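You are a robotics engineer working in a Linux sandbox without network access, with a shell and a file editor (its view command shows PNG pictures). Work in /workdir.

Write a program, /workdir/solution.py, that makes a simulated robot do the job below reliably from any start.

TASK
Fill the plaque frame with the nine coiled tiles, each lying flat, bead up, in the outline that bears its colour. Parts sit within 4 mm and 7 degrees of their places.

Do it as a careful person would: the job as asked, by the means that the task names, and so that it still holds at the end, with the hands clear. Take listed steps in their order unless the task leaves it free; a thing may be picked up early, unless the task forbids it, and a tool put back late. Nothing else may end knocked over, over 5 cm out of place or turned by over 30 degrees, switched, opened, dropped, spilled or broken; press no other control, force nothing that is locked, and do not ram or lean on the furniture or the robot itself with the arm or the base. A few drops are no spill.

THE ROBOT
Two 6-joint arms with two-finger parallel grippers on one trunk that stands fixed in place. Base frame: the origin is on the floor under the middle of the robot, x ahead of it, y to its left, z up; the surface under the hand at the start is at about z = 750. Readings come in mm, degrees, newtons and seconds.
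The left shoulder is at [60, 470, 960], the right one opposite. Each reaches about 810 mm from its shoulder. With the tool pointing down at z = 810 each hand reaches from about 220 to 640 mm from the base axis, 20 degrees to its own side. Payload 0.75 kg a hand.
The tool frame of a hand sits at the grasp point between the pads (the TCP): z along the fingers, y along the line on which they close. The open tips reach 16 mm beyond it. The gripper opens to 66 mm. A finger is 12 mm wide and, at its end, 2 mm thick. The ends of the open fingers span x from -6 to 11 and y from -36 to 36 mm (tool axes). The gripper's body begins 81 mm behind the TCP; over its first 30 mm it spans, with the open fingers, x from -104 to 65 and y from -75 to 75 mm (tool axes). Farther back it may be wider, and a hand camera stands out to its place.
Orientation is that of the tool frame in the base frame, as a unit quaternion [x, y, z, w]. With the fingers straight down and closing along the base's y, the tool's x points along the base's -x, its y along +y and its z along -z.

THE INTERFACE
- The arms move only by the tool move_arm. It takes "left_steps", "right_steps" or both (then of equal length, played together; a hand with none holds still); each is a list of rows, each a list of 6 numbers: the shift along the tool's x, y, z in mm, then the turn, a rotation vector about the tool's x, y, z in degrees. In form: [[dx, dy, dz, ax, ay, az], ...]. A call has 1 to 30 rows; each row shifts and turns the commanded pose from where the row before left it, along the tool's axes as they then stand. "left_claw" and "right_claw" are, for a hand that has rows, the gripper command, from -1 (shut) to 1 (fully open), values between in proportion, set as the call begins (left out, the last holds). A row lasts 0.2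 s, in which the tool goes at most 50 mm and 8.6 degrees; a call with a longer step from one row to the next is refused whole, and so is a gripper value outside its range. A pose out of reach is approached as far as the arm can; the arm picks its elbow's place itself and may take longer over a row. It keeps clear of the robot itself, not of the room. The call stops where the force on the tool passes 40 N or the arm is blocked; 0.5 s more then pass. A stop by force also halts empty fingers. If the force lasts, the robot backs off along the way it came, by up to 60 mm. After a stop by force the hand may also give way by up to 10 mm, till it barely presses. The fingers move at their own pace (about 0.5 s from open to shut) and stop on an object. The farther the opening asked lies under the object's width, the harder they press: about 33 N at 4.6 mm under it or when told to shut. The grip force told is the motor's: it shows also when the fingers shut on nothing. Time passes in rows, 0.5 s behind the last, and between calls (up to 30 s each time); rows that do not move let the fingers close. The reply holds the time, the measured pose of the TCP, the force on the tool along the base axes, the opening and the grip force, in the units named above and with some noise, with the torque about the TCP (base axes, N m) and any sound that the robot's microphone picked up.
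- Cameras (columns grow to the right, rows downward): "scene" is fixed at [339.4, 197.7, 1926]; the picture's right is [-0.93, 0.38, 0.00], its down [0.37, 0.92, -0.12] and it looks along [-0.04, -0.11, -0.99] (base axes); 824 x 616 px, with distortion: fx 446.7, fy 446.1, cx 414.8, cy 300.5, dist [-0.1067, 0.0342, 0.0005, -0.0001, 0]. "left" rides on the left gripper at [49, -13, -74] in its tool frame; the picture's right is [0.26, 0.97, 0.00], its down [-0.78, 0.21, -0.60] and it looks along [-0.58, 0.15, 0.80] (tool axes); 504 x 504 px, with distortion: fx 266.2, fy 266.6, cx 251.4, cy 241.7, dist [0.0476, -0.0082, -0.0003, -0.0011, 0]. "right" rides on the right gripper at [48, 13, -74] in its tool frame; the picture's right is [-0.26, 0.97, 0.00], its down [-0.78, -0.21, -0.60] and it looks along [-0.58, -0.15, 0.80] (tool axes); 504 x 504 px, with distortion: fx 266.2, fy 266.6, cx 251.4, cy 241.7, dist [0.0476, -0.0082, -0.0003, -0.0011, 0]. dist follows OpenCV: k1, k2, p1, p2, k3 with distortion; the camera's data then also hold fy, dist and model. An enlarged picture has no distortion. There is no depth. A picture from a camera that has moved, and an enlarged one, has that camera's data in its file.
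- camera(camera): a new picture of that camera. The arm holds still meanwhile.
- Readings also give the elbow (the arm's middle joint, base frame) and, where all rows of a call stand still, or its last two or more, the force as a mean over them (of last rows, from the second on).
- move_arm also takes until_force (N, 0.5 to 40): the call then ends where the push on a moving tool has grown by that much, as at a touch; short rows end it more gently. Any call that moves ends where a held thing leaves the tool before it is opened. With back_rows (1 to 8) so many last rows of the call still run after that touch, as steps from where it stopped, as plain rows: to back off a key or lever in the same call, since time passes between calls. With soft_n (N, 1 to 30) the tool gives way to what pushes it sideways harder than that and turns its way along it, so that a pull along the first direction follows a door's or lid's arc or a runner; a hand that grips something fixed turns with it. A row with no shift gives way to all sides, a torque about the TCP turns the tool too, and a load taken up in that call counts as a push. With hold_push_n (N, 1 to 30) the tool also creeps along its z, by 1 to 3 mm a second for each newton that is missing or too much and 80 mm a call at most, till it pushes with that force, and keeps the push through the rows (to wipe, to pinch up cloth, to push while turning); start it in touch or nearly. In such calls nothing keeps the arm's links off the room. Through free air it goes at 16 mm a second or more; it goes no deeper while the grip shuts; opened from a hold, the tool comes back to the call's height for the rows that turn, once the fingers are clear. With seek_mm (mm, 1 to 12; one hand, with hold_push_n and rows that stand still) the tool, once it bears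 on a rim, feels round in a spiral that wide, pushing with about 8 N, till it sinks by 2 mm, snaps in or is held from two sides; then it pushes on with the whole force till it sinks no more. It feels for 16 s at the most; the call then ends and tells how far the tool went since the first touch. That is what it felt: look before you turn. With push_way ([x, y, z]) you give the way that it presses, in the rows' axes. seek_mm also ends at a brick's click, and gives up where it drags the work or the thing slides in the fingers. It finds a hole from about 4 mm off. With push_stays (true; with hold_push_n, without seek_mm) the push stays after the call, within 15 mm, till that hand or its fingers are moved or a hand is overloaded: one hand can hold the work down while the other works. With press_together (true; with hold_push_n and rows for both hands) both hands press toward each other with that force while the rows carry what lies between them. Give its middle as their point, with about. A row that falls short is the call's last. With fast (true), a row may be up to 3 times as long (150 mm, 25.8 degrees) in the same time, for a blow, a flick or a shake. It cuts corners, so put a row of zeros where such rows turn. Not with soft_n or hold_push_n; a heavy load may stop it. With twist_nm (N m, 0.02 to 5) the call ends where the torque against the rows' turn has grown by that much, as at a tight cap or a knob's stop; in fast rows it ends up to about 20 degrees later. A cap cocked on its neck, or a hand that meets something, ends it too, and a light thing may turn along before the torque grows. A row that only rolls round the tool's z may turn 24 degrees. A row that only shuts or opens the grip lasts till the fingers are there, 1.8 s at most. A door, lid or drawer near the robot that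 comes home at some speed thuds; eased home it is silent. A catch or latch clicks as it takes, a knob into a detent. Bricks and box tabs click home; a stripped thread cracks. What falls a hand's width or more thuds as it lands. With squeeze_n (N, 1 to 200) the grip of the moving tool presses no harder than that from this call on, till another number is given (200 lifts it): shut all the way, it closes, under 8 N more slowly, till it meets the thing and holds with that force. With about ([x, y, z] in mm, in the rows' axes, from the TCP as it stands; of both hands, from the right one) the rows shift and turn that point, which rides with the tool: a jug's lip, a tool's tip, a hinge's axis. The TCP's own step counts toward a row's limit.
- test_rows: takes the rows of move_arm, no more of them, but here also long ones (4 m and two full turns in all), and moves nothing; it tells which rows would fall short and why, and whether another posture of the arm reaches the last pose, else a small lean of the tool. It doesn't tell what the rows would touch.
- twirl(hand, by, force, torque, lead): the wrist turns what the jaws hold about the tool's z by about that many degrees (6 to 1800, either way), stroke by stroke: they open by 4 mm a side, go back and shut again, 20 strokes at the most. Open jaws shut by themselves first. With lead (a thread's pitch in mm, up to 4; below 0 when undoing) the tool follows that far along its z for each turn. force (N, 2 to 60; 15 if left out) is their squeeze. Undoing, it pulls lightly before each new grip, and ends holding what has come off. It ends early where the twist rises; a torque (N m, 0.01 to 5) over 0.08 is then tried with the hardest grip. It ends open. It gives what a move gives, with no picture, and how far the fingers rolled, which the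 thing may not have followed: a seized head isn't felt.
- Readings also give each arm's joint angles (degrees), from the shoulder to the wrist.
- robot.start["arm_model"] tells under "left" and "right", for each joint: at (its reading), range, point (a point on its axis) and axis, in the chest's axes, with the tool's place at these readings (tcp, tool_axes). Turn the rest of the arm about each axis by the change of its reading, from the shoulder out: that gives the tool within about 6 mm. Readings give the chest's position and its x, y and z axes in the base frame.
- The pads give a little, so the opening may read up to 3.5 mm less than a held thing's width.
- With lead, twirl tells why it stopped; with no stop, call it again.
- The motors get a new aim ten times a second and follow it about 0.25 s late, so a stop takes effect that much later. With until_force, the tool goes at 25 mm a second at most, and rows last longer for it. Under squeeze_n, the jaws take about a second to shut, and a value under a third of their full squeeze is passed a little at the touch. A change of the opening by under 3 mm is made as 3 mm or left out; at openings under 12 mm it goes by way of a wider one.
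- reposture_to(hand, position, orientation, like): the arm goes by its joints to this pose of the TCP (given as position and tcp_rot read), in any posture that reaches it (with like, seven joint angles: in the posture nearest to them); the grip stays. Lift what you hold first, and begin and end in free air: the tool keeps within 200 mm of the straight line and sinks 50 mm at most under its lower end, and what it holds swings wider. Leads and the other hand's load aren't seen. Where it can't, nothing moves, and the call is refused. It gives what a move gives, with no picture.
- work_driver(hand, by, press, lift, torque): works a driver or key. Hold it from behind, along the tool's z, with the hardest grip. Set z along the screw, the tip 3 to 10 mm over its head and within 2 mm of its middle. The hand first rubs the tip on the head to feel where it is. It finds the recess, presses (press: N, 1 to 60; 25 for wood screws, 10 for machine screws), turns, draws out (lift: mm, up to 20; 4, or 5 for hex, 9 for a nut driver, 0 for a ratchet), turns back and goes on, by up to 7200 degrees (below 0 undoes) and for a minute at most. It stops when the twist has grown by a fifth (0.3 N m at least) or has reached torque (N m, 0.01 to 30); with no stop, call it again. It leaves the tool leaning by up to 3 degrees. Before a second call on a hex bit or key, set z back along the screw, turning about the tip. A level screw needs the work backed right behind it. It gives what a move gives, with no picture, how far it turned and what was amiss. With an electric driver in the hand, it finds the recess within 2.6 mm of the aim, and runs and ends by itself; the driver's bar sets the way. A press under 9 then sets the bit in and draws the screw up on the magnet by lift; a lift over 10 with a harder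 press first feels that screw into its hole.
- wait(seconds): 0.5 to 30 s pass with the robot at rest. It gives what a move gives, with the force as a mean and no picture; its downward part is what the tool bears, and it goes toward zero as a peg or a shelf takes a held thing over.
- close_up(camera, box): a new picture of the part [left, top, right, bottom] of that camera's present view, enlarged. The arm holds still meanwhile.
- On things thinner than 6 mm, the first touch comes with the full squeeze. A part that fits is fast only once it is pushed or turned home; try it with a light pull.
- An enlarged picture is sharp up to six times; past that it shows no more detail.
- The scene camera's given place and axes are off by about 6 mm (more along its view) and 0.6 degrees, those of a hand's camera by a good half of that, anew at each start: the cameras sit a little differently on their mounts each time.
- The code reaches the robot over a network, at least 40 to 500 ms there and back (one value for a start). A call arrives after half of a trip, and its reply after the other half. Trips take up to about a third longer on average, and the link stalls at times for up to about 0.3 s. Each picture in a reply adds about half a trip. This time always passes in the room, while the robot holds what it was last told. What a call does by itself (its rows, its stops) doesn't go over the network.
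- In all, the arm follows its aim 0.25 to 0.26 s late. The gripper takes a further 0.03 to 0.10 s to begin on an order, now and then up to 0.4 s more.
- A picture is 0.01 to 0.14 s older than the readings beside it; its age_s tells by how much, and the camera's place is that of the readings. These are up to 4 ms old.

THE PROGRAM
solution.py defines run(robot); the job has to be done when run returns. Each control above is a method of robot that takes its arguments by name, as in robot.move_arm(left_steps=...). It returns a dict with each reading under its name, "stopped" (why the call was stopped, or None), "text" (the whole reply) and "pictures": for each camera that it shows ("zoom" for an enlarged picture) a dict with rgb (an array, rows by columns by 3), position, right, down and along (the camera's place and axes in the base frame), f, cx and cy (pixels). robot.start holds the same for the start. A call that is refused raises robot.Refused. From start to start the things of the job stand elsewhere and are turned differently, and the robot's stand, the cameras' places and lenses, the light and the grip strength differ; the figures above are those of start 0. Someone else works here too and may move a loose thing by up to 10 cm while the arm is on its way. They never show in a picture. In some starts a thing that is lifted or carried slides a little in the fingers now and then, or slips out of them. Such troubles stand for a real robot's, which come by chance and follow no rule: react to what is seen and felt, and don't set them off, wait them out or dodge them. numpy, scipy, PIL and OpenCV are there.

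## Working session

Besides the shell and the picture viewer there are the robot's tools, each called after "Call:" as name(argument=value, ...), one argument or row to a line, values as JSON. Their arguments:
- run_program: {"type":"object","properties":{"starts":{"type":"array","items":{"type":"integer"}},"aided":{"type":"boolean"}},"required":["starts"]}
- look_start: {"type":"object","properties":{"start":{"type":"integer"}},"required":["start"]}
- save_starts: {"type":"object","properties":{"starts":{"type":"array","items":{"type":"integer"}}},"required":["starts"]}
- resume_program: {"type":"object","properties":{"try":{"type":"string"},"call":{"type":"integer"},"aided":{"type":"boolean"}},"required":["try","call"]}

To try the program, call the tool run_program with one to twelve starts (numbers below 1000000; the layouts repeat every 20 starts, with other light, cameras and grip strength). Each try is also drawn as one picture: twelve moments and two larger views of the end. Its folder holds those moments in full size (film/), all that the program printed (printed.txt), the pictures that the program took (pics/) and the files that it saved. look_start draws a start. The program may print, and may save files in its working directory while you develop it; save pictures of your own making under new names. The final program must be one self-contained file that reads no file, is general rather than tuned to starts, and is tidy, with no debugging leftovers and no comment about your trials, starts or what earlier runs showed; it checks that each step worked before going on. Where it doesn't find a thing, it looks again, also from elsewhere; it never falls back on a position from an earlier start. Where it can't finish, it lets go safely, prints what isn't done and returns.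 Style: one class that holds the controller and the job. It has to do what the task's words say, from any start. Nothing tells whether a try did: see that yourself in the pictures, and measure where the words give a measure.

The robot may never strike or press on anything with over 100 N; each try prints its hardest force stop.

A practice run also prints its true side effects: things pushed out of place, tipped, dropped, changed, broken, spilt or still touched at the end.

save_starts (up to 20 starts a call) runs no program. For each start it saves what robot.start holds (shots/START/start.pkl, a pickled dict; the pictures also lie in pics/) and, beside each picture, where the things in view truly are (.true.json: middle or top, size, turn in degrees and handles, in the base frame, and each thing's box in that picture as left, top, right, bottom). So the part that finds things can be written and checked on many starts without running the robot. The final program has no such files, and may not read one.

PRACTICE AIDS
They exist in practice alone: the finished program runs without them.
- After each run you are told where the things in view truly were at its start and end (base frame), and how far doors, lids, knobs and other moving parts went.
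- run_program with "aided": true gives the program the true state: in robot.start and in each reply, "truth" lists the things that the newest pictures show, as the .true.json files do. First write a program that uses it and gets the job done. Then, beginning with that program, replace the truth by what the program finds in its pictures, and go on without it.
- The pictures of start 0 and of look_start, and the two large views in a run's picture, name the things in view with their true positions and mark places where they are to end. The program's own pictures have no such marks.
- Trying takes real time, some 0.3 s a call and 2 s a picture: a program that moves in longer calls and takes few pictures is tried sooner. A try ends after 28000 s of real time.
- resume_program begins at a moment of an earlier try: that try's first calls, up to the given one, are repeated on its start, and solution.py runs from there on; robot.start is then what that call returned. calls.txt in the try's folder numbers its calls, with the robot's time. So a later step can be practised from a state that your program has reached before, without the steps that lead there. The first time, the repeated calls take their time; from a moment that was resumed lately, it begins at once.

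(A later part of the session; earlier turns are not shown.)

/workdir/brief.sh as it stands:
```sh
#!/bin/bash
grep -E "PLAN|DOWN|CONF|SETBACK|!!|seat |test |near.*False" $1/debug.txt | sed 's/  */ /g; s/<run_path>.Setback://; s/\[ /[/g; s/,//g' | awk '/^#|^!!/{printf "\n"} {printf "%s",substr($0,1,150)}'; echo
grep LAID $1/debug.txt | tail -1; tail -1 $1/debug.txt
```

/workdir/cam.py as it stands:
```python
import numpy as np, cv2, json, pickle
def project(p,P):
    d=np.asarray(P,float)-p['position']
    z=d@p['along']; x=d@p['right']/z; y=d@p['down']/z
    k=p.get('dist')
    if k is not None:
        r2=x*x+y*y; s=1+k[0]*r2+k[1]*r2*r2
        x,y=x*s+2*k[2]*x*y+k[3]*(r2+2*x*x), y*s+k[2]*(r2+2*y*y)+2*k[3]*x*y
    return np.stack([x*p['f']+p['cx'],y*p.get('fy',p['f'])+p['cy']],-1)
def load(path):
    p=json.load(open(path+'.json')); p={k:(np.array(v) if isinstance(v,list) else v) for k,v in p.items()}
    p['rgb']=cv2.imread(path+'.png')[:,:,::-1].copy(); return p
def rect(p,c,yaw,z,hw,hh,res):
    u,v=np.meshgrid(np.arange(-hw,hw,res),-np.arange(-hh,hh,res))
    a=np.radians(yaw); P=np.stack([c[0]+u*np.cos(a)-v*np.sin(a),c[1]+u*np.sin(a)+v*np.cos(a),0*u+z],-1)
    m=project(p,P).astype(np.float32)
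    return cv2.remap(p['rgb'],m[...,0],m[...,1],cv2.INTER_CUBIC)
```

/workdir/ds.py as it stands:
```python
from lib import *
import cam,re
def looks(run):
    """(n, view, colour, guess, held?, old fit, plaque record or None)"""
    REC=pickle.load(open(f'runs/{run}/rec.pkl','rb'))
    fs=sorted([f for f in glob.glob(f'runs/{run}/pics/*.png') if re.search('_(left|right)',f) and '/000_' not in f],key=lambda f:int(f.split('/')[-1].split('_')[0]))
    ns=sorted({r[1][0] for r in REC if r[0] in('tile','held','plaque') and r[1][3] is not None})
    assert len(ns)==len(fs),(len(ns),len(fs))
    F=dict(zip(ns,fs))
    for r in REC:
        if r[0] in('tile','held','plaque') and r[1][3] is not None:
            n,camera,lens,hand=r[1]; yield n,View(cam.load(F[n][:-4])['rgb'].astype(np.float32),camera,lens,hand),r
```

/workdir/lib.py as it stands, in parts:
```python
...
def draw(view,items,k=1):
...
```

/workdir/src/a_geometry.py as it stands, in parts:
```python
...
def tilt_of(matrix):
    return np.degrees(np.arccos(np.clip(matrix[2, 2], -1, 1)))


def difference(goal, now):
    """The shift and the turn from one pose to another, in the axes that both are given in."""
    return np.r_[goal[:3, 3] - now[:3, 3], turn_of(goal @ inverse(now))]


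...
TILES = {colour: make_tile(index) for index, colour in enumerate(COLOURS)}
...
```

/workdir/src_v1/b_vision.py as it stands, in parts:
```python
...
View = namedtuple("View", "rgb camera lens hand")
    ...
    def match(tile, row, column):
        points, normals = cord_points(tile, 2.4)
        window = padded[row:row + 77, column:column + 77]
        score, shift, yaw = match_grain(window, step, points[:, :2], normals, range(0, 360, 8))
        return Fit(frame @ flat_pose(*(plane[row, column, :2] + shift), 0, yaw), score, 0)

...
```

Call:
run_program(
  starts=[0,1,2,3],
  aided=true,
)

```text
start 0: the program ran to its end; ended at 832 s after 466 calls; force stops 0; side effects: none; picture: runs/018_start0/film.png
truly, at the start (base frame, mm): plaque frame middle [351.0, 87.0, 758.0], turned -93.0 degrees; coiled tile middle [384.0, 549.0, 771.0], turned -123.0 degrees; coiled tile middle [249.0, -325.0, 770.0], turned 18.0 degrees; coiled tile middle [384.0, 263.0, 770.0], turned 76.0 degrees; coiled tile middle [424.0, -155.0, 770.0], turned -164.0 degrees; coiled tile middle [250.0, 484.0, 770.0], turned 160.0 degrees; coiled tile middle [435.0, -292.0, 768.0], turned -141.0 degrees; coiled tile middle [220.0, 258.0, 770.0], turned -153.0 degrees; coiled tile middle [278.0, -207.0, 770.0], turned -138.0 degrees; coiled tile middle [377.0, 384.0, 770.0], turned 91.0 degrees; black ribbon middle [467.0, 101.0, 751.0], its own corners [[447.0, 311.0, 751.0], [447.0, -102.0, 751.0], [517.0, -177.0, 751.0], [488.0, 402.0, 751.0]], 100% lying open; loose twine end middle [523.0, -491.0, 752.0]; fully wound handle middle [535.0, -305.0, 754.0], turned -22.0 degrees; tile board middle [325.0, -208.0, 754.0], turned -90.0 degrees; bare cardboard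 frame middle [530.0, 75.0, 752.0], turned -95.0 degrees; bare cardboard frame middle [535.0, -55.0, 752.0], turned -82.0 degrees
truly, at the end (base frame, mm): plaque frame middle [351.0, 87.0, 758.0], turned -94.0 degrees; coiled tile middle [317.0, 148.0, 770.0], turned -95.0 degrees; coiled tile middle [308.0, 91.0, 770.0], turned -93.0 degrees; coiled tile middle [304.0, 31.0, 770.0], turned -94.0 degrees; coiled tile middle [356.0, 145.0, 771.0], turned -95.0 degrees; coiled tile middle [354.0, 84.0, 771.0], turned -95.0 degrees; coiled tile middle [345.0, 28.0, 770.0], turned -94.0 degrees; coiled tile middle [399.0, 142.0, 770.0], turned -94.0 degrees; coiled tile middle [395.0, 84.0, 770.0], turned -94.0 degrees; coiled tile middle [390.0, 27.0, 770.0], turned -94.0 degrees
truly, parts that move: loaded glue stick slides from -28 (shut) to 72 (open) mm: 0 at the start, 0 to 0 on the way, 0 at the end; wire stand turns from 105 (shut) to 0 (open) degrees: 0 at the start, 0 to 0 on the way, 0 at the end
Setback: the right arm was stopped (out of reach).
Setback: the right arm was stopped (out of reach).
Setback: the red tile does not lie flat.
All nine tiles lie in their outlines.

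start 1: the program ran to its end; ended at 935 s after 800 calls; force stops 0; side effects: wp yellow on the floor; wp blue on the floor; wp cream on the floor; wp purple on the floor; wp pink on the floor; picture: runs/018_start1/film.png
truly, at the start (base frame, mm): plaque frame middle [435.0, 90.0, 758.0], turned -90.0 degrees; coiled tile middle [495.0, 527.0, 770.0], turned -79.0 degrees; coiled tile middle [355.0, -361.0, 770.0], turned 129.0 degrees; coiled tile middle [471.0, 276.0, 770.0], turned -102.0 degrees; coiled tile middle [461.0, -88.0, 770.0], turned 167.0 degrees; coiled tile middle [373.0, 417.0, 770.0], turned 55.0 degrees; coiled tile middle [351.0, -243.0, 770.0], turned -88.0 degrees; coiled tile middle [334.0, 298.0, 770.0], turned 110.0 degrees; coiled tile middle [489.0, -234.0, 770.0], turned -7.0 degrees; coiled tile middle [500.0, 447.0, 770.0], turned -178.0 degrees; tile board middle [417.0, -203.0, 754.0], turned -86.0 degrees; flat glue brush middle [595.0, 620.0, 755.0], turned -92.0 degrees; tile board middle [426.0, 382.0, 754.0], turned -92.0 degrees; flat paint brush middle [650.0, 630.0, 755.0], turned -86.0 degrees; fully wound handle middle [635.0, -305.0, 754.0], turned -22.0 degrees; bare cardboard vase middle [665.0, 470.0, 825.0], turned -90.0 degrees
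truly, at the end (base frame, mm): plaque frame middle [435.0, 89.0, 758.0], turned -90.0 degrees; coiled tile middle [396.0, 148.0, 771.0], turned -90.0 degrees; coiled tile middle [263.0, 40.0, 14.0], turned -155.0 degrees; coiled tile middle [393.0, 30.0, 771.0], turned -90.0 degrees; coiled tile middle [295.0, -7.0, 12.0], turned 143.0 degrees; coiled tile middle [437.0, 88.0, 771.0], turned -90.0 degrees; coiled tile middle [329.0, 114.0, 26.0], turned -74.0 degrees; coiled tile middle [478.0, 145.0, 771.0], turned -91.0 degrees; coiled tile middle [340.0, -2.0, 13.0], turned -26.0 degrees; coiled tile middle [293.0, 45.0, 16.0], turned 37.0 degrees; lining cloth middle [-28.0, -1009.0, 766.0], its own corners [[-188.0, -1129.0, 766.0], [110.0, -1142.0, 767.0], [127.0, -898.0, 766.0], [-172.0, -886.0, 766.0]], 100% lying open
truly, parts that move: wire stand turns from 105 (shut) to 0 (open) degrees: 0 at the start, 0 to 0 on the way, 0 at the end; loaded glue stick slides from -28 (shut) to 72 (open) mm: 0 at the start, 0 to 0 on the way, 0 at the end; glue gun trigger turns from 0 (shut) to 20 (open) degrees: -0 at the start, -0 to -0 on the way, -0 at the end
Setback: the plaque is not where it was.
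Setback: the pink tile does not sit in the fingers as it should.
Setback: the red tile does not lie flat.
Setback: the plaque is not where it was.
Not in place: pink, white, purple, yellow, blue.

start 2: the program ran to its end; ended at 1138 s after 707 calls; force stops 0; side effects: none; picture: runs/018_start2/film.png
truly, at the start (base frame, mm): plaque frame middle [329.0, 164.0, 758.0], turned -83.0 degrees; coiled tile middle [379.0, 595.0, 770.0], turned -157.0 degrees; coiled tile middle [247.0, -276.0, 770.0], turned 83.0 degrees; coiled tile middle [372.0, 345.0, 770.0], turned 35.0 degrees; coiled tile middle [385.0, -324.0, 769.0], turned 5.0 degrees; coiled tile middle [246.0, 527.0, 770.0], turned -68.0 degrees; coiled tile middle [347.0, -209.0, 770.0], turned -33.0 degrees; coiled tile middle [255.0, 330.0, 770.0], turned 2.0 degrees; coiled tile middle [253.0, -83.0, 770.0], turned 37.0 degrees; coiled tile middle [362.0, 452.0, 770.0], turned 92.0 degrees; black ribbon middle [467.0, 151.0, 751.0], its own corners [[447.0, 361.0, 751.0], [447.0, -52.0, 751.0], [517.0, -127.0, 751.0], [488.0, 452.0, 751.0]], 100% lying open; tile board middle [341.0, -158.0, 754.0], turned -89.0 degrees; bare cardboard frame middle [535.0, -5.0, 752.0], turned -82.0 degrees; fully wound handle middle [535.0, -255.0, 754.0], turned -22.0 degrees; bare cardboard frame middle [530.0, 125.0, 752.0], turned -95.0 degrees; loose twine end middle [523.0, -441.0, 752.0]
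truly, at the end (base frame, mm): plaque frame middle [329.0, 165.0, 758.0], turned -83.0 degrees; coiled tile middle [281.0, 219.0, 771.0], turned -83.0 degrees; coiled tile middle [287.0, 159.0, 770.0], turned -83.0 degrees; coiled tile middle [295.0, 101.0, 770.0], turned -83.0 degrees; coiled tile middle [322.0, 224.0, 771.0], turned -84.0 degrees; coiled tile middle [330.0, 165.0, 770.0], turned -83.0 degrees; coiled tile middle [336.0, 106.0, 770.0], turned -83.0 degrees; coiled tile middle [365.0, 225.0, 770.0], turned -86.0 degrees; coiled tile middle [372.0, 168.0, 771.0], turned -85.0 degrees; coiled tile middle [379.0, 112.0, 770.0], turned -83.0 degrees; lining cloth middle [-129.0, -959.0, 766.0], its own corners [[-289.0, -1079.0, 766.0], [10.0, -1092.0, 767.0], [26.0, -848.0, 766.0], [-272.0, -836.0, 766.0]], 100% lying open; sewing desk lid middle [346.0, -1011.0, 759.0], turned to -0.0 degrees (shut 0.0, open 100.0)
truly, parts that move: sewing desk lid turns from 0 (shut) to 100 (open) degrees: -0 at the start, -0 to -0 on the way, -0 at the end; loaded glue stick slides from -28 (shut) to 72 (open) mm: 0 at the start, 0 to 0 on the way, 0 at the end; wire stand turns from 105 (shut) to 0 (open) degrees: 0 at the start, 0 to 0 on the way, 0 at the end
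Setback: the plaque is not where it was.
Setback: the plaque is not where it was.
Setback: the plaque is not where it was.
All nine tiles lie in their outlines.

start 3: the program ran to its end; ended at 1362 s after 948 calls; force stops 0; side effects: none; picture: runs/018_start3/film.png
truly, at the start (base frame, mm): plaque frame middle [360.0, 174.0, 758.0], turned -91.0 degrees; coiled tile middle [382.0, 625.0, 770.0], turned -99.0 degrees; coiled tile middle [230.0, -265.0, 770.0], turned 100.0 degrees; coiled tile middle [373.0, 376.0, 770.0], turned -100.0 degrees; coiled tile middle [425.0, -90.0, 769.0], turned 50.0 degrees; coiled tile middle [286.0, 601.0, 770.0], turned 93.0 degrees; coiled tile middle [361.0, -242.0, 770.0], turned -123.0 degrees; coiled tile middle [235.0, 497.0, 770.0], turned 172.0 degrees; coiled tile middle [235.0, -28.0, 770.0], turned 160.0 degrees; coiled tile middle [375.0, 473.0, 770.0], turned 94.0 degrees; black ribbon middle [467.0, 201.0, 751.0], its own corners [[447.0, 411.0, 751.0], [447.0, -2.0, 751.0], [517.0, -77.0, 751.0], [488.0, 502.0, 751.0]], 100% lying open; bare cardboard frame middle [530.0, 175.0, 752.0], turned -95.0 degrees; bare cardboard frame middle [535.0, 45.0, 752.0], turned -82.0 degrees; tile board middle [319.0, -112.0, 754.0], turned -88.0 degrees; loaded glue stick middle [625.0, 299.0, 883.0], slid to 0.0 (shut -28.0, open 72.0); glue gun middle [640.0, 231.0, 827.0], turned -78.0 degrees
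truly, at the end (base frame, mm): plaque frame middle [357.0, 174.0, 758.0], turned -92.0 degrees; coiled tile middle [318.0, 235.0, 770.0], turned -92.0 degrees; coiled tile middle [315.0, 177.0, 770.0], turned -92.0 degrees; coiled tile middle [313.0, 118.0, 770.0], turned -93.0 degrees; coiled tile middle [359.0, 232.0, 771.0], turned -92.0 degrees; coiled tile middle [358.0, 172.0, 770.0], turned -91.0 degrees; coiled tile middle [353.0, 114.0, 770.0], turned -93.0 degrees; coiled tile middle [403.0, 228.0, 770.0], turned -92.0 degrees; coiled tile middle [401.0, 171.0, 771.0], turned -92.0 degrees; coiled tile middle [396.0, 114.0, 770.0], turned -92.0 degrees; lining cloth middle [-128.0, -909.0, 766.0], its own corners [[-289.0, -1029.0, 766.0], [10.0, -1042.0, 767.0], [26.0, -798.0, 766.0], [-272.0, -786.0, 766.0]], 100% lying open; sewing desk lid middle [346.0, -961.0, 759.0], turned to -0.0 degrees (shut 0.0, open 100.0); bead jar middle [50.0, -1130.0, 813.0], turned -90.0 degrees
truly, parts that move: loaded glue stick slides from -28 (shut) to 72 (open) mm: 0 at the start, 0 to 0 on the way, 0 at the end; sewing desk lid turns from 0 (shut) to 100 (open) degrees: -0 at the start, -0 to -0 on the way, -0 at the end; wire stand turns from 105 (shut) to 0 (open) degrees: 0 at the start, 0 to 0 on the way, 0 at the end
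Setback: the green tile does not go in.
Setback: the green tile does not go in.
Setback: the green tile slipped out of the fingers.
Setback: the green tile does not sit in the fingers as it should.
Setback: the beige tile does not lie flat.
Setback: the pink tile does not go in.
Setback: the plaque is not where it was.
Setback: the green tile does not sit in the fingers as it should.
All nine tiles lie in their outlines.
```

```bash
cd /workdir && ./brief.sh runs/018_start1
```

```text
 seat pink [0.52 0.53 -0. ] room 0.72
#13 PLAN pink left take [506 431 780 -15 16 -133] put [488 17 785 -17 -14 -4] tilt 1 near 45 False [9.44 -5.29 -8.08 1.01 -0.97 -0.75] seat pink [0.52 0.53 -0. ] room 0.72 near 35 False [4.53 -3.48 8.44 1.12 -2.15 -0.2 ] DOWN pink [1.2 0.8 0.1] z [-0.4 -0.4 0.1 -0.1] room 0.01 CONF [1.2 0.8 -0.2 0.5 -0.2 0.1]
#39 SETBACK  the plaque is not where it was seat pink [0.52 0.53 -0. ] room 0.72
#43 PLAN pink left take [488 16 785 -17 -15 -4] put [488 17 785 -17 -14 -4] tilt 1 seat pink [0.52 0.53 -0. ] room 0.72
#57 SETBACK  the pink tile does not sit in the fingers as it should
!! 67 move_arm None ['clock: 106.7' "left joints allow a turn about the tool's z of: [80.0 -260.0]" 'heard: thud'] seat green [0.44 -0.41 0. ] room 0.81
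#109 PLAN green left take [473 264 782 0 -9 -146] put [393 18 784 3 -8 -107] tilt 1 seat green [0.44 -0.41 0. ] room 0.81 near 35 False [-5.07 6.37 0.84 7.32 -0.44 0.24] near 35 False [0.38 -5.73 -7.31 -5.55 1.56 -0.23] DOWN green [1.6 0.5 0.5] z [0.7 1.5 1.7 0.8] room -0.50 CONF [0.7 0.2 -0.2 -0.2 0.6 -0.6] seat beige [-0.48 0.51 -0. ] room 0.74
#138 PLAN beige left take [342 281 781 1 1 -36] put [490 141 785 0 0 127] tilt 1 near 45 False [8.87 0.04 -1.08 1.66 1.06 0.1 ] seat beige [-0.48 0.51 -0. ] room 0.74 DOWN beige [-0.1 -0.3 -0.2] z [1.7 0.8 0.8 1.9] room 1.06 CONF [-0.3 -0.1 -0.4 0.6 0.2 -0.6] seat brown [-0.56 -0.39 -0. ] room 0.69
#164 PLAN brown left take [499 518 782 5 -6 -135] put [397 142 784 5 -6 -96] tilt 1 seat brown [-0.56 -0.39 -0. ] room 0.69 near 35 False [1.55 0.68 -1.22 -1.6 -0.94 -2.92] DOWN brown [-0.5 1.1 0.2] z [1.3 1.1 1.8 2.5] room 0.60 CONF [-0.3 0.9 -0.4 0.3 1.3 -0.6] seat white [0.58 0.54 -0.01] room 0.67
#190 PLAN white right take [356 -257 784 17 -14 16] put [439 17 785 17 -14 -2] tilt 1 near 45 False [-3.55 -7.38 -6.09 -2.44 0.41 3.75] seat white [0.58 0.54 -0.01] room 0.67 near 35 False [-2.2 -1.36 -2.92 -1.4 -2.42 -1.64] DOWN white [-0.4 2.6 0.4] z [1.8 0.3 0.2 1.3] room 1.41 CONF [0.8 4.3 -0.4 0.9 -0.5 -0.1] seat white [0.57 0.55 -0.01] room 0.68
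#219 PLAN white left take [440 18 784 -3 -15 -140] put [436 19 784 -3 -15 -140] tilt 0 seat white [0.57 0.55 -0.01] room 0.68 DOWN white [1. 1.8 -0. ] z [2.1 1.3 1.9 2.6] room 0.21 CONF [0.5 2.7 -0.4 -0.6 1.7 -0.2] seat purple [0.18 0.29 -0.01] room 0.91
#262 PLAN purple right take [493 -241 784 0 -1 105] put [250 24 785 0 0 -69] relay tilt 1
!! 276 move_arm None ['clock: 386.1' "right joints allow a turn about the tool's z of: [100.0 -240.0]" 'heard: thud'] seat yellow [0.18 -0.48 0. ] room 0.77
#320 PLAN yellow right take [362 -363 785 0 0 109] put [250 24 785 0 0 -69] relay tilt 1
!! 335 move_arm None ['clock: 461.5' "right joints allow a turn about the tool's z of: [100.0 -240.0]" 'heard: thud'] seat blue [-0.54 0.54 -0.22] room 0.66
#378 PLAN blue right take [466 -98 786 0 -7 134] put [251 2 784 -4 7 -38] relay tilt 1
!! 394 move_arm None ['clock: 532.2' "right joints allow a turn about the tool's z of: [140.0 -210.0]" 'heard: thud'] seat red [-0.06 0.17 0.03] room 0.98
#436 PLAN red left take [378 405 784 -1 -1 -114] put [445 82 785 0 0 135] tilt 1 seat red [-0.06 0.17 0.03] room 0.98 DOWN red [1.9 1.6 0.4] z [4. 4.5 5. 4.2] room -0.55 CONF [3.8 -0.8 4.4 0.1 -4.7 -1. ]
#468 SETBACK  the red tile does not lie flat seat white [0.59 0.54 -0. ] room 0.66
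#472 PLAN white left take [439 17 784 -3 -15 -140] put [436 18 784 -3 -15 -140] tilt 0 seat white [0.59 0.54 -0. ] room 0.66 near 35 False [-2.64 -1.42 -4.09 -1.11 3.32 0.91]
#486 SETBACK  the plaque is not where it was
!! 497 move_arm None ['clock: 664.2' "left joints allow a turn about the tool's z of: [170.0 -170.0]" 'heard: thud'] seat red [0.14 0.1 -0. ] room 1.57
#539 PLAN red left take [442 78 789 -5 0 -136] put [442 79 785 0 0 -135] tilt 5 seat red [0.14 0.1 -0. ] room 1.57 DOWN red [0.4 1. 0.4] z [-0. 0.7 0.7 -0.5] room 1.54 CONF [-0.1 1.6 0.8 0.2 -0.3 -0.4]
#800 LAID {'green': [0.6, 0.4, -0.4], 'beige': [0.1, 0.2, -0.4], 'brown': [-0.7, 0.9, -0.3], 'red': [0.1, 1.5, -0.3]} known 4
time 1478.6124277114868
```

View /workdir/runs/018_start1/pics/007_scene.png

```text
The path /workdir/runs/018_start1/pics/007_scene.png does not exist. Please provide a valid path.
```

```bash
cd /workdir && ls runs/018_start1/pics | grep scene.png | tr '\n' ' '; ls runs/018_start1/film; python3 - <<'E'
import json
for s in range(20):
    th=json.load(open(f'shots/{s}/pics/000_scene.true.json'))['things']
    p=[t for t in th if t['name']=='plaque frame'][0]; b=[t for t in th if t['name']=='tile board']; r=[t for t in th if 'ribbon' in t['name']]
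    print(s,p['centre'][:2],round(p['yaw']),[(t['centre'][:2],t.get('size')) for t in b],[t['centre'][:2] for t in r], [ (t['name'],t['centre'][:2]) for t in th if 'table' in t['name'] or 'desk' in t['name']][:2])
E
```

```text
000_scene.png 006_scene.png 076_scene.png 297_scene.png 358_scene.png 418_scene.png 537_scene.png 00_0s.png
01_41s.png
02_77s.png
03_109s.png
04_157s.png
05_221s.png
06_350s.png
07_460s.png
08_594s.png
09_690s.png
10_806s.png
11_935s.png
0 [351.0, 87.0] -93 [([325.0, -208.0], [320.0, 190.0, 8.0])] [[467.0, 101.0]] []
1 [435.0, 90.0] -90 [([417.0, -203.0], [320.0, 190.0, 8.0]), ([426.0, 382.0], [320.0, 190.0, 8.0])] [] []
2 [329.0, 164.0] -83 [([341.0, -158.0], [320.0, 190.0, 8.0])] [[467.0, 151.0]] []
3 [360.0, 174.0] -91 [([319.0, -112.0], [320.0, 190.0, 8.0])] [[467.0, 201.0]] []
4 [330.0, 193.0] -86 [([329.0, -109.0], [320.0, 190.0, 8.0])] [[467.0, 201.0]] []
5 [423.0, 145.0] -103 [([438.0, -160.0], [320.0, 190.0, 8.0])] [[567.0, 151.0]] []
6 [404.0, 165.0] -85 [([427.0, -130.0], [320.0, 190.0, 8.0])] [[567.0, 201.0]] []
7 [325.0, 35.0] -94 [([317.0, -292.0], [320.0, 190.0, 8.0])] [[467.0, 52.0]] []
8 [383.0, 128.0] -90 [([375.0, -158.0], [320.0, 190.0, 8.0])] [[517.0, 151.0]] []
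9 [458.0, 203.0] -93 [([463.0, -130.0], [320.0, 190.0, 8.0])] [[617.0, 201.0]] []
10 [335.0, 190.0] -90 [([325.0, -108.0], [320.0, 190.0, 8.0])] [] []
11 [345.0, 170.0] -91 [([364.0, -143.0], [320.0, 190.0, 8.0])] [[517.0, 202.0]] []
12 [368.0, 137.0] -85 [([367.0, -156.0], [320.0, 190.0, 8.0])] [[517.0, 151.0]] []
13 [312.0, 181.0] -90 [([307.0, -129.0], [320.0, 190.0, 8.0])] [[467.0, 202.0]] []
14 [324.0, 136.0] -84 [([326.0, -172.0], [320.0, 190.0, 8.0])] [[467.0, 152.0]] []
15 [314.0, 84.0] -89 [([336.0, -221.0], [320.0, 190.0, 8.0])] [[467.0, 102.0]] []
16 [354.0, 234.0] -85 [([327.0, -62.0], [320.0, 190.0, 8.0])] [[467.0, 252.0]] []
17 [325.0, 164.0] -93 [([318.0, -159.0], [320.0, 190.0, 8.0])] [[467.0, 152.0]] []
18 [378.0, 33.0] -86 [([384.0, -292.0], [320.0, 190.0, 8.0]), ([364.0, 353.0], [320.0, 190.0, 8.0])] [] []
19 [477.0, 255.0] -88 [([473.0, -75.0], [320.0, 190.0, 8.0]), ([459.0, 544.0], [320.0, 190.0, 8.0])] [[617.0, 252.0]] []
```

View /workdir/runs/018_start1/pics/297_scene.png

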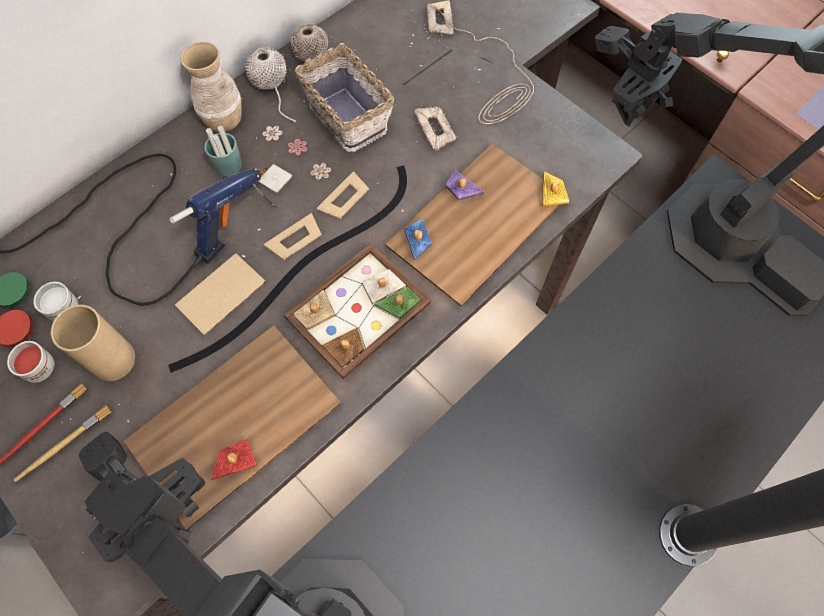

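View /workdir/runs/018_start1/film.png

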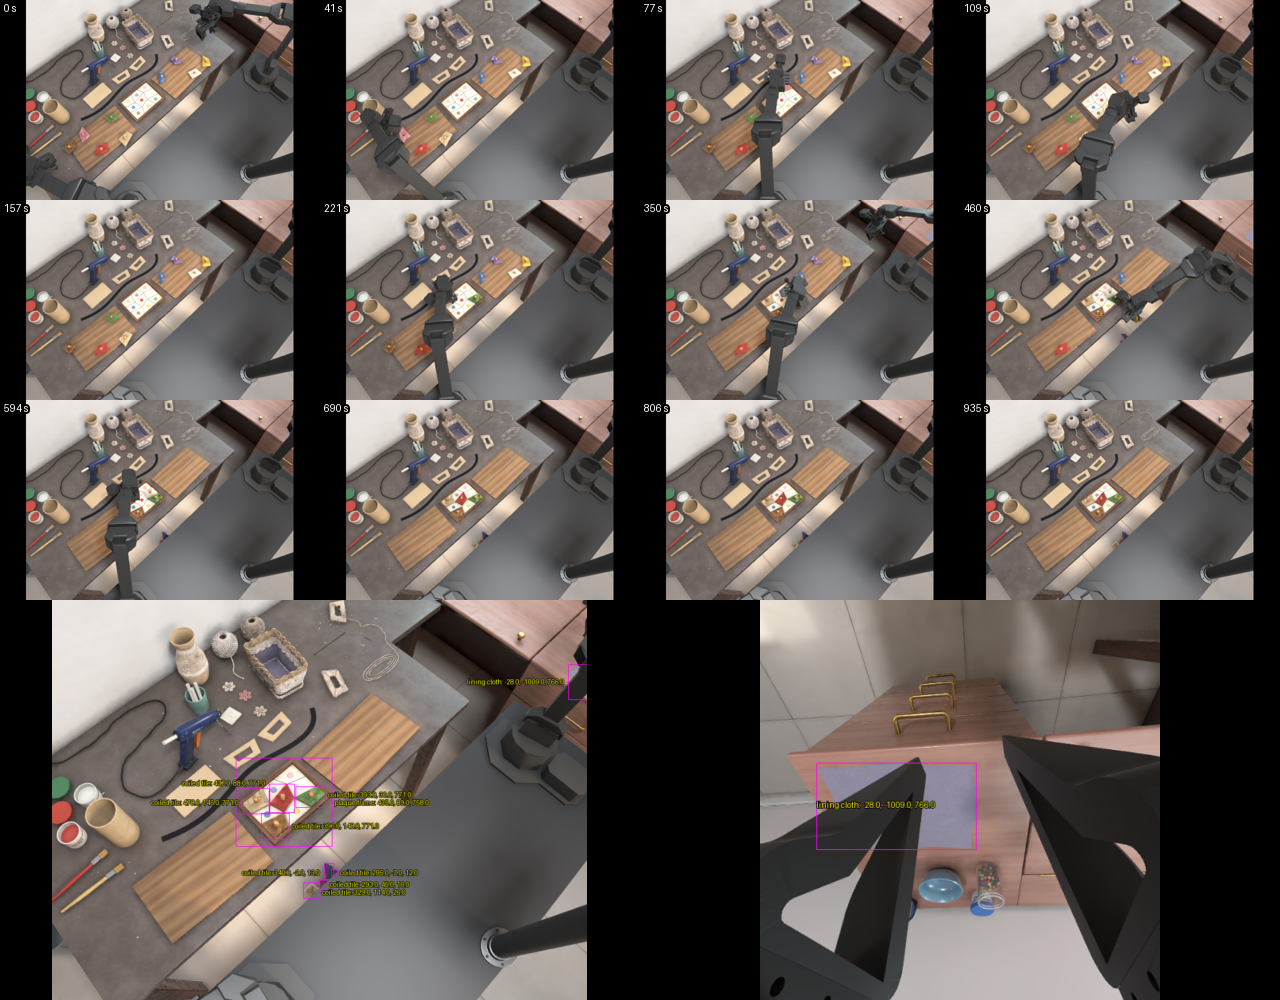

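```bash
cd /workdir && cat > seg.sh <<'E'
#!/bin/bash
# seg.sh run from to  (call numbers)
awk -v a=$2 -v b=$3 '{if(match($0,/#[0-9]+/)){n=substr($0,RSTART+1,RLENGTH-1)+0} if(n>=a&&n<=b)print}' runs/$1/debug.txt | grep -v -E "${4:-XXXX}" | sed 's/  */ /g; s/\[ /[/g; s/,//g; s/ \]/]/g' | cut -c1-150
E
chmod +x seg.sh; ./seg.sh 018_start1 26 57 "learn|LAID|search"; ./seg.sh 018_start1 203 243 "learn|LAID|search|fit_tile (green|beige|brown)"
```

```text
 #27 held pink score 0.64 sup 74 bead [2.65 -0.05 10.77] turned [-1.15 -0.76 0.83]
 #27 plaque score 0.57 sup 67 [441.49 81.96 753.4 -0.96 0.77 -90.27] moved [-1.29 2.14 -4.6 -0.96 0.77 0.05]
 near 35 False [4.53 -3.48 8.44 1.12 -2.15 -0.2]
 true [485.0 36.0 810.0] -90.0 3 [796.0 824.0]
 #29 held pink score 0.63 sup 75 bead [2.63 -0.04 10.93] turned [-0.03 -0.08 0.11]
 #29 plaque score 0.62 sup 74 [442.78 80.02 757.69 -0.14 -0.03 -90.27] moved [-0.03 0.07 0.06 -0.04 -0.04 0.02]
 near 35 True [-3.26 -1.11 -4.6 0.18 0.3 -0.23]
 steer 22 [-1.26 1. 0.08 0.2 0.42 -0.15]
 steer 11 [2.29 -0.65 3.53 -0.2 0.08 -0.31]
 true [482.0 31.0 794.0] -90.0 3 [780.0 807.0]
 #32 held pink score 0.64 sup 75 bead [2.61 -0.03 11.11] turned [-0.11 -0.15 0.04]
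 #32 plaque score 0.64 sup 71 [442.99 80.34 757.42 -0.11 -0.02 -90.27] moved [0.21 0.31 -0.28 0.03 0. 0.01]
 steer 6 [0.85 0.73 0.9 -0.22 -0.22 -0.15]
 steer 1.5 [-0.06 1.2 -0.3 -0.12 -0.27 -0.14]
 touch [0.12 -0.55 1.62 -0.34 -0.44 -0.2] [-0.6 0.8 6.0]
 true [477.0 32.0 771.0] -90.0 2 [758.0 785.0]
 #36 held pink score 0.64 sup 75 bead [2.57 -0.05 11.28] turned [-0.28 0.03 -0.06]
 DOWN pink [1.2 0.8 0.1] z [-0.4 -0.4 0.1 -0.1] room 0.01
 grip 38.0 38.4 [-0. -0.2 -0. -0. 0. 0.]
 true [476.0 32.0 771.0] -90.0 0 [758.0 783.0]
 #39 fit_tile pink score 0.82 sup 132 [488.85 14.97 756.97 -1.51 0.45 -91.2] moved [-1.11 -0.36 -0.41 -1.19 0.98 -1.04]
 #39 plaque score 0.32 sup 21 [442.88 79.28 757.47 -0.13 -0.02 -90.32] moved [-0.11 -1.06 0.05 -0.02 0. -0.06]
 CONF [1.2 0.8 -0.2 0.5 -0.2 0.1]
#39 SETBACK <run_path>.Setback: the plaque is not where it was
 #42 plaque score 0.80 sup 406 [442.74 79.87 758.08 -0.12 -0.08 -90.29] moved [1.16 0.05 0.08 -0.12 -0.08 0.02]
 seat pink [0.52 0.53 -0.] room 0.72
#43 PLAN pink left take [488 16 785 -17 -15 -4] put [488 17 785 -17 -14 -4] tilt 1
 true [476.0 32.0 771.0] -90.0 0 [758.0 783.0]
 #45 fit_tile pink score 0.81 sup 130 [489.34 15.4 756.92 -1.44 -0.44 -90.97] moved [-0.37 0.62 -0.91 -1.22 0.08 -0.76]
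 near 45 True [1.16 1.45 3.49 0.75 -0.34 0.63]
 steer 30 [0.29 0.04 0.79 0.29 -0.27 0.37]
 steer 17 [0.46 0.2 0.08 0.39 -0.34 0.22]
 true [476.0 32.0 771.0] -90.0 0 [758.0 783.0]
 #48 fit_tile pink score 0.75 sup 121 [489.5 15.47 757.63 -0.89 -0.48 -90.71] moved [-0.03 0.25 0.6 0.55 -0.02 0.16]
 steer 8 [0.54 0.14 0.77 -0.15 -0.33 -0.07]
 steer 0 [-0.37 -0.1 -0.32 -0.21 -0.42 -0.08]
 grip 0 10.2 [-1.19 -0.85 -0.62 -0.35 0.29 -0.09]
 seat pink [0.52 0.53 -0.] room 0.72
 true [488.0 35.0 815.0] -89.0 1 [802.0 828.0]
 #54 held pink score 0.62 sup 69 bead [1.98 0.29 9.85] turned [-2.24 -0.84 -0.31]
 #54 plaque score 0.59 sup 71 [442.97 79.59 757.53 -0.24 0.05 -90.26] moved [0.23 -0.28 -0.47 -0.24 0.05 0.04]
 near 35 True [-0.34 1.54 1.06 1. -2.13 1.29]
 steer 22 [-1.06 -3.28 -2.82 0.34 -0. 0.15]
 steer 11 [2.13 -0.26 2.51 0.07 -0.24 0.26]
 true [481.0 31.0 793.0] -90.0 2 [779.0 806.0]
 #57 held pink score 0.58 sup 69 bead [1.97 -0.01 9.93] turned [5.84 0.08 1.04]
 #57 fit_tile pink score 0.50 sup 75 [495.34 16.71 778.93 -1.29 1.19 -91.06] moved [0.6 2.66 -0.19 -1.3 1.35 -1.03]
 #57 held pink score 0.58 sup 69 bead [2.1 -0.08 9.53] turned [4.23 0.22 0.94]
#57 SETBACK <run_path>.Setback: the pink tile does not sit in the fingers as it should
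 #204 held white score 0.83 sup 75 bead [3. 0.64 9.86] turned [2.87 -1.27 -0.1]
 #204 plaque score 0.62 sup 135 [443.7 81.24 756.52 0.3 0.06 -89.74] moved [0.94 1.38 -1.48 0.3 0.05 0.57]
 near 35 False [-2.2 -1.36 -2.92 -1.4 -2.42 -1.64]
 true [431.0 41.0 815.0] -89.0 3 [800.0 829.0]
 #206 held white score 0.83 sup 74 bead [2.99 0.68 9.78] turned [0.06 -0.17 -0.08]
 #206 plaque score 0.59 sup 151 [443.39 80.33 757.78 0.05 0.03 -90.16] moved [0.25 0.3 -0.11 0.01 0.01 -0.04]
 near 35 True [-0.32 1.37 0.97 0.11 -0.25 0.1]
 steer 22 [-0.08 1.07 -0.54 0.12 -0.21 0.18]
 steer 11 [0.07 -0.32 0.63 0.22 -0.15 0.41]
 true [435.0 34.0 790.0] -89.0 4 [775.0 805.0]
 #209 held white score 0.84 sup 75 bead [3. 0.69 9.81] turned [-0.54 -0.14 0.02]
 #209 plaque score 0.67 sup 88 [442.98 80.3 757.45 0.02 -0.02 -90.13] moved [-0.41 -0.04 -0.33 -0.03 -0.04 0.03]
 steer 6 [-0.9 0.98 -1.19 0.54 0.27 0.52]
 steer 1.5 [-0.42 0.48 -0.99 0.54 0.29 0.54]
 touch [0.92 -0.27 2.88 0.84 0.32 0.39] [-1.0 -2.5 5.2]
 true [436.0 31.0 772.0] -89.0 4 [757.0 787.0]
 #213 held white score 0.84 sup 75 bead [2.98 0.68 9.89] turned [-0.11 -0.4 0.01]
 DOWN white [-0.4 2.6 0.4] z [1.8 0.3 0.2 1.3] room 1.41
 grip 38.0 38.4 [-1.8 1. -2. -0.07 0.06 0.27]
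 true [438.0 30.0 771.0] -90.0 0 [758.0 783.0]
 #216 fit_tile white score 0.87 sup 133 [445.67 17.65 757.79 -0.3 -1.05 -90.24] moved [2.21 -1.46 -0.56 -1.65 -1.18 -0.57]
 #216 plaque score 0.60 sup 277 [443.46 80.02 758.38 0.15 -0.17 -90.13] moved [0.48 -0.28 0.93 0.13 -0.15 0.]
 CONF [0.8 4.3 -0.4 0.9 -0.5 -0.1]
 #218 plaque score 0.85 sup 221 [442.69 79.6 758.14 -0.12 -0.08 -90.29] moved [-0.07 -0.26 0.14 -0.12 -0.08 0.03]
 #218 fit_tile white score 0.88 sup 146 [444.49 16.89 758. 0. -0.01 -90.26] moved [-0.23 -0.34 -0. 0. -0.01 0.13]
 seat white [0.57 0.55 -0.01] room 0.68
#219 PLAN white left take [440 18 784 -3 -15 -140] put [436 19 784 -3 -15 -140] tilt 0
 true [438.0 30.0 771.0] -90.0 0 [758.0 783.0]
 #222 fit_tile white score 0.83 sup 118 [444.03 16.44 757.65 1.14 -0.29 -90.56] moved [-0.46 -0.45 -0.34 1.14 -0.28 -0.3]
 near 45 True [-0.67 1.01 0.08 -1.15 0.28 0.18]
 steer 30 [-1.26 -1.37 -1.15 0.45 0.12 0.01]
 steer 17 [1.95 1.57 0.15 0.3 -0.09 -0.03]
 true [438.0 30.0 771.0] -90.0 0 [758.0 783.0]
 #225 fit_tile white score 0.85 sup 97 [444.2 16.32 758.31 0.71 -0.48 -90.63] moved [0.04 -0.21 0.62 -0.43 -0.19 -0.09]
 steer 8 [-0.41 -1.38 -0.12 0.84 0.21 0.05]
 steer 0 [0.1 0.37 0.57 0.81 0.11 0.14]
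 grip 0 10.2 [-0.19 0.49 -0.7 -0.03 0. 0.22]
 seat white [0.57 0.55 -0.01] room 0.68
 true [447.0 31.0 811.0] -91.0 0 [799.0 824.0]
 #231 held white score 0.81 sup 53 bead [0.82 0.42 10.91] turned [-2.8 -2.85 -0.73]
 #231 plaque score 0.57 sup 116 [442.57 78.25 759.98 0.2 1.56 -90.25] moved [-0.12 -1.35 1.98 0.2 1.56 0.03]
 near 35 True [-0.41 -0.8 -4.34 -2.33 1.75 -0.06]
 steer 22 [0.47 -2.54 1.04 -0.48 -0.04 -0.08]
 steer 11 [-1.21 0.9 -0.4 -0.29 -0.04 0.02]
 true [440.0 31.0 792.0] -90.0 3 [777.0 806.0]
 #234 held white score 0.81 sup 53 bead [0.85 0.25 11.12] turned [-0.9 -0.62 -0.32]
 #234 plaque score 0.59 sup 97 [442.75 78.6 759. 0.15 0.97 -90.31] moved [-0.35 0.1 -0.04 0.02 -0.1 0.01]
 steer 6 [-0.05 0.94 -0.12 -1.06 0.82 0.22]
 steer 1.5 [-0.01 -1.22 0.27 -1.16 0.85 0.07]
 true [443.0 29.0 817.0] -88.0 5 [800.0 833.0]
 #239 held white score 0.82 sup 54 bead [1.05 0.08 11.32] turned [2.23 -0.02 -2.09]
 #239 plaque score 0.59 sup 138 [443.17 78.34 758.71 0.31 0.7 -90.25] moved [0.42 -0.26 -0.29 0.15 -0.27 0.06]
 near 35 True [-1.64 -3.39 1.01 1.18 -0.08 2.57]
 steer 22 [-0.94 -2.52 -3.91 0.64 -0.29 -0.17]
 steer 11 [0.45 0.82 3.26 0.21 -0.11 -0.25]
 true [441.0 30.0 795.0] -90.0 4 [779.0 811.0]
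 #242 held white score 0.83 sup 54 bead [0.98 0.15 11.37] turned [0.32 0.12 0.18]
 #242 plaque score 0.58 sup 92 [442.59 78.46 758.78 0.29 0.71 -90.27] moved [-0.58 0.12 0.06 -0.02 0.01 -0.03]
 steer 6 [0.56 2.34 0.67 0.39 -0.27 -0.12]
 steer 1.5 [0.37 2.63 0.66 0.37 -0.27 -0.02]
 true [450.0 33.0 814.0] -90.0 4 [798.0 829.0]
```

```bash
cd /workdir && python3 - <<'E'
import json
th=json.load(open('shots/0/pics/000_scene.true.json'))['things']
print([t for t in th if t['name']=='coiled tile'][5])
E
cat > t18.py <<'E'
from lib import *
import sys,re
for run in sys.argv[1:]:
    REC=pickle.load(open(f'runs/{run}/rec.pkl','rb')); L=open(f'runs/{run}/debug.txt').read().split('\n')
    tr={}
    for i,l in enumerate(L[:-1]):
        m=re.match(r' +#(\d+) held',L[i+1])
        if l.strip().startswith('true') and m: tr[int(m.group(1))]=[float(x) for x in re.findall(r'-?\d+\.?\d*',l)]
    line='';last=None
    for i,r in enumerate(REC):
        if r[0]=='tile' and r[1][3] is not None and r[1][3][1]>20: last=None
        if r[0]=='held' and REC[i+1][0]=='plaque' and REC[i+1][1][0]==r[1][0]:
            P=REC[i+1][-1][0]; T=r[-1][0]; tool=r[4][0]; n=r[1][0]
            if last is None: print(line); line='%s %s #%d op %.1f:'%(run[-2:],r[2],n,r[1][3][1]); last=inverse(tool)@r[3]; k=0
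            k+=1
            if k<3: line+=' | sc %.2f est %.1f prior %.1f true %d turn %s'%(r[-1][1],tilt_of(inverse(P)@T),tilt_of(inverse(P)@tool@last),tr[n][4],difference(inverse(tool)@T,last)[3:].round().astype(int))
    print(line)
E
python3 t18.py 018_start0 018_start1 018_start2 | sed 's/  */ /g'
```

```text
{'name': 'coiled tile', 'centre': [435.0, -292.0, 768.0], 'size': [68.0, 62.0, 25.0], 'yaw': -141.0, 'tilt': 10, 'foot_top_z': [748.0, 788.0], 'box': [303, 181, 332, 208]}

t0 pink #26 op 10.4: | sc 0.83 est 3.6 prior 2.3 true 2 turn [-2 -1 0] | sc 0.83 est 0.4 prior 1.7 true 3 turn [-2 -1 0]
t0 green #52 op 10.4: | sc 0.79 est 0.9 prior 0.5 true 1 turn [ 0 0 -1] | sc 0.79 est 1.0 prior 1.3 true 2 turn [ 0 0 -1]
t0 beige #77 op 10.4: | sc 0.85 est 0.7 prior 0.4 true 1 turn [1 1 0] | sc 0.85 est 1.0 prior 1.5 true 1 turn [1 0 0]
t0 brown #110 op 10.4: | sc 0.78 est 1.6 prior 0.4 true 2 turn [ 1 -1 0] | sc 0.78 est 0.1 prior 1.8 true 1 turn [ 1 -2 0]
t0 white #139 op 10.3: | sc 0.81 est 2.7 prior 2.7 true 4 turn [0 0 0] | sc 0.82 est 1.2 prior 0.5 true 1 turn [ 0 -1 -1]
t0 purple #175 op 10.3: | sc 0.77 est 2.0 prior 2.2 true 2 turn [0 0 1] | sc 0.76 est 0.7 prior 0.4 true 1 turn [ 0 -1 0]
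t0 purple #247 op 10.4: | sc 0.75 est 0.7 prior 0.9 true 1 turn [-2 0 0] | sc 0.76 est 0.3 prior 1.5 true 1 turn [-1 0 0]
t0 purple #322 op 10.3: | sc 0.83 est 1.8 prior 1.3 true 0 turn [ 0 0 -3] | sc 0.83 est 0.4 prior 0.9 true 2 turn [-1 0 -3]
t0 yellow #348 op 10.3: | sc 0.85 est 2.2 prior 0.5 true 0 turn [ 2 1 -1] | sc 0.85 est 0.9 prior 1.8 true 2 turn [ 2 2 -1]
t0 blue #396 op 10.3: | sc 0.83 est 0.5 prior 0.5 true 1 turn [ 0 -1 0] | sc 0.83 est 0.8 prior 0.5 true 1 turn [ 0 -1 0]
t0 red #420 op 10.3: | sc 0.81 est 3.2 prior 0.7 true 1 turn [ 0 -2 0] | sc 0.81 est 0.5 prior 2.8 true 4 turn [-1 -2 0]
t0 red #450 op 10.3: | sc 0.72 est 1.0 prior 0.2 true 1 turn [ 1 -1 3] | sc 0.77 est 1.4 prior 0.4 true 1 turn [ 0 -2 3]

t1 pink #27 op 10.6: | sc 0.64 est 2.3 prior 0.9 true 1 turn [-1 -1 1] | sc 0.63 est 0.4 prior 2.0 true 3 turn [-1 -1 1]
t1 pink #54 op 10.2: | sc 0.62 est 2.3 prior 0.3 true 1 turn [-2 -1 0]
t1 green #121 op 10.6: | sc 0.70 est 7.3 prior 1.1 true 1 turn [6 3 1] | sc 0.62 est 5.8 prior 6.1 true 6 turn [0 0 0]
t1 beige #151 op 10.6: | sc 0.82 est 2.0 prior 0.3 true 1 turn [-2 1 0] | sc 0.82 est 0.7 prior 1.8 true 1 turn [-1 1 0]
t1 brown #175 op 10.6: | sc 0.73 est 1.8 prior 0.7 true 1 turn [-2 0 2] | sc 0.74 est 0.9 prior 2.1 true 2 turn [-3 1 2]
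t1 white #204 op 10.2: | sc 0.83 est 2.7 prior 0.7 true 1 turn [ 3 -1 0] | sc 0.83 est 0.3 prior 3.0 true 3 turn [ 3 -1 0]
t1 white #231 op 10.2: | sc 0.81 est 3.0 prior 1.4 true 0 turn [-3 -3 -1] | sc 0.81 est 1.4 prior 3.8 true 3 turn [-4 -3 -1]
t1 red #449 op 10.2: | sc 0.73 est 2.4 prior 0.9 true 1 turn [-1 -1 0] | sc 0.75 est 3.4 prior 1.1 true 1 turn [-1 -2 0]
t1 white #484 op 10.2: | sc 0.81 est 3.7 prior 2.3 true 1 turn [-3 -2 -1] | sc 0.81 est 1.9 prior 3.2 true 2 turn [-4 -2 -2]
t1 red #560 op 10.2: | sc 0.73 est 1.9 prior 0.6 true 0 turn [-1 -1 0] | sc 0.79 est 0.5 prior 1.3 true 1 turn [-1 -1 -1]

t2 pink #26 op 10.6: | sc 0.84 est 2.9 prior 1.1 true 2 turn [-2 1 -1] | sc 0.85 est 0.5 prior 1.9 true 2 turn [-2 0 -1]
t2 green #52 op 10.6: | sc 0.77 est 1.7 prior 0.6 true 1 turn [-1 0 0] | sc 0.77 est 0.5 prior 1.5 true 1 turn [-1 1 0]
t2 beige #76 op 10.8: | sc 0.83 est 3.8 prior 0.6 true 1 turn [-2 3 -1] | sc 0.82 est 0.9 prior 3.5 true 3 turn [-1 3 -1]
t2 brown #114 op 10.6: | sc 0.76 est 3.3 prior 0.4 true 2 turn [-2 2 -1] | sc 0.77 est 2.0 prior 2.9 true 4 turn [-2 5 -1]
t2 white #167 op 10.3: | sc 0.80 est 2.7 prior 0.3 true 0 turn [ 2 -2 0] | sc 0.80 est 1.7 prior 2.7 true 2 turn [ 3 -3 1]
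t2 white #195 op 10.3: | sc 0.77 est 2.4 prior 0.5 true 0 turn [-2 -1 -1] | sc 0.77 est 0.2 prior 2.2 true 3 turn [-2 -1 -1]
t2 purple #219 op 10.3: | sc 0.84 est 1.2 prior 0.5 true 1 turn [0 1 4] | sc 0.85 est 0.3 prior 1.3 true 0 turn [0 1 4]
t2 beige #250 op 10.8: | sc 0.80 est 1.6 prior 1.2 true 1 turn [-2 2 -1] | sc 0.79 est 1.3 prior 1.9 true 1 turn [-1 3 0]
t2 beige #274 op 10.8: | sc 0.81 est 1.7 prior 0.5 true 0 turn [-1 2 0] | sc 0.80 est 1.1 prior 1.9 true 2 turn [-1 2 0]
t2 beige #298 op 10.8: | sc 0.81 est 1.4 prior 0.7 true 0 turn [-2 1 0] | sc 0.80 est 1.1 prior 1.7 true 1 turn [-1 1 0]
t2 beige #322 op 10.8: | sc 0.80 est 1.9 prior 0.7 true 0 turn [-1 2 0] | sc 0.80 est 1.0 prior 1.8 true 1 turn [-1 2 0]
t2 beige #346 op 10.8: | sc 0.81 est 1.7 prior 0.6 true 1 turn [-2 2 0] | sc 0.81 est 1.2 prior 1.6 true 1 turn [-1 2 0]
t2 beige #370 op 10.8: | sc 0.81 est 2.0 prior 0.3 true 1 turn [-1 2 0]
t2 purple #399 op 10.6: | sc 0.80 est 1.1 prior 0.9 true 1 turn [ 0 0 -1] | sc 0.81 est 1.1 prior 0.4 true 3 turn [ 0 1 -1]
t2 beige #433 op 10.8: | sc 0.74 est 2.2 prior 0.4 true 0 turn [1 2 0] | sc 0.75 est 1.0 prior 2.7 true 3 turn [1 2 0]
t2 yellow #511 op 10.6: | sc 0.83 est 3.3 prior 1.1 true 0 turn [0 3 1] | sc 0.84 est 1.2 prior 2.9 true 3 turn [0 4 0]
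t2 blue #567 op 10.3: | sc 0.77 est 0.4 prior 0.3 true 2 turn [0 0 0] | sc 0.76 est 0.7 prior 0.4 true 2 turn [ 1 0 -4]
t2 blue #620 op 10.3: | sc 0.74 est 0.9 prior 0.6 true 1 turn [-1 -1 0] | sc 0.76 est 0.3 prior 1.5 true 1 turn [-1 -2 0]
t2 brown #648 op 10.6: | sc 0.77 est 2.7 prior 1.5 true 1 turn [1 4 0] | sc 0.78 est 1.7 prior 3.6 true 3 turn [2 5 0]
t2 red #694 op 10.3: | sc 0.75 est 0.4 prior 0.1 true 1 turn [0 0 0] | sc 0.76 est 1.6 prior 0.4 true 1 turn [0 1 0]
```

```bash
cd /workdir && cat > t19.py <<'E'
from ds import *
import sys
# collect first held views with the pick-time prior
out=[]
for run in sys.argv[1:]:
    prior=None; k=0; seen=set()
    for n,v,r in looks(run):
        if r[0]=='tile' and v.hand[1]>20: prior=None
        if r[0]!='held' or n in seen: continue
        seen.add(n); tool=r[4][0]
        if prior is None: prior=inverse(tool)@r[3]; k=0
        k+=1
        out.append(dict(run=run,n=n,k=k,colour=r[2],rgb=v.rgb.astype(np.uint8),lens=v.lens,hand=v.hand,prior=prior,fit=inverse(tool)@r[-1][0],score=r[-1][1]))
pickle.dump(out,open('held018.pkl','wb')); print(len(out))
E
python3 t19.py 018_start0 018_start1 018_start2 018_start3; cat > t20.py <<'E'
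from lib import *
D=pickle.load(open('held018.pkl','rb')); ims=[]
for d in [d for d in D if d['k']==2 and d['run']=='018_start1'][:6]:
    sq=np.diag([1,.8,1,1]); v=View(d['rgb'].astype(np.float32),inverse(sq)@inverse(d['hand'][0]),d['lens'],d['hand'])
    im=draw(v,[(TILES[d['colour']],d['prior'])],1.5)[250:700,100:660]; ims.append(im)
cv2.imwrite('v/h1.png',np.vstack([np.hstack(ims[:3]),np.hstack(ims[3:6])]))
E
python3 t20.py
```

```text
Traceback (most recent call last):
  File "/workdir/t19.py", line 7, in <module>
    for n,v,r in looks(run):
                 ~~~~~^^^^^
  File "/workdir/ds.py", line 8, in looks
    assert len(ns)==len(fs),(len(ns),len(fs))
           ^^^^^^^^^^^^^^^^
AssertionError: (78, 120)
Traceback (most recent call last):
  File "/workdir/t20.py", line 2, in <module>
    D=pickle.load(open('held018.pkl','rb')); ims=[]
                  ~~~~^^^^^^^^^^^^^^^^^^^^
FileNotFoundError: [Errno 2] No such file or directory: 'held018.pkl'
```

View /workdir/v/h1.png

```text
The path /workdir/v/h1.png does not exist. Please provide a valid path.
```

```bash
cd /workdir && sed -i 's/assert len(ns)==len(fs)/assert len(ns)<=len(fs)/' ds.py && python3 t19.py 018_start0 018_start1 018_start2 018_start3 && python3 t20.py
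```

```text
341
```

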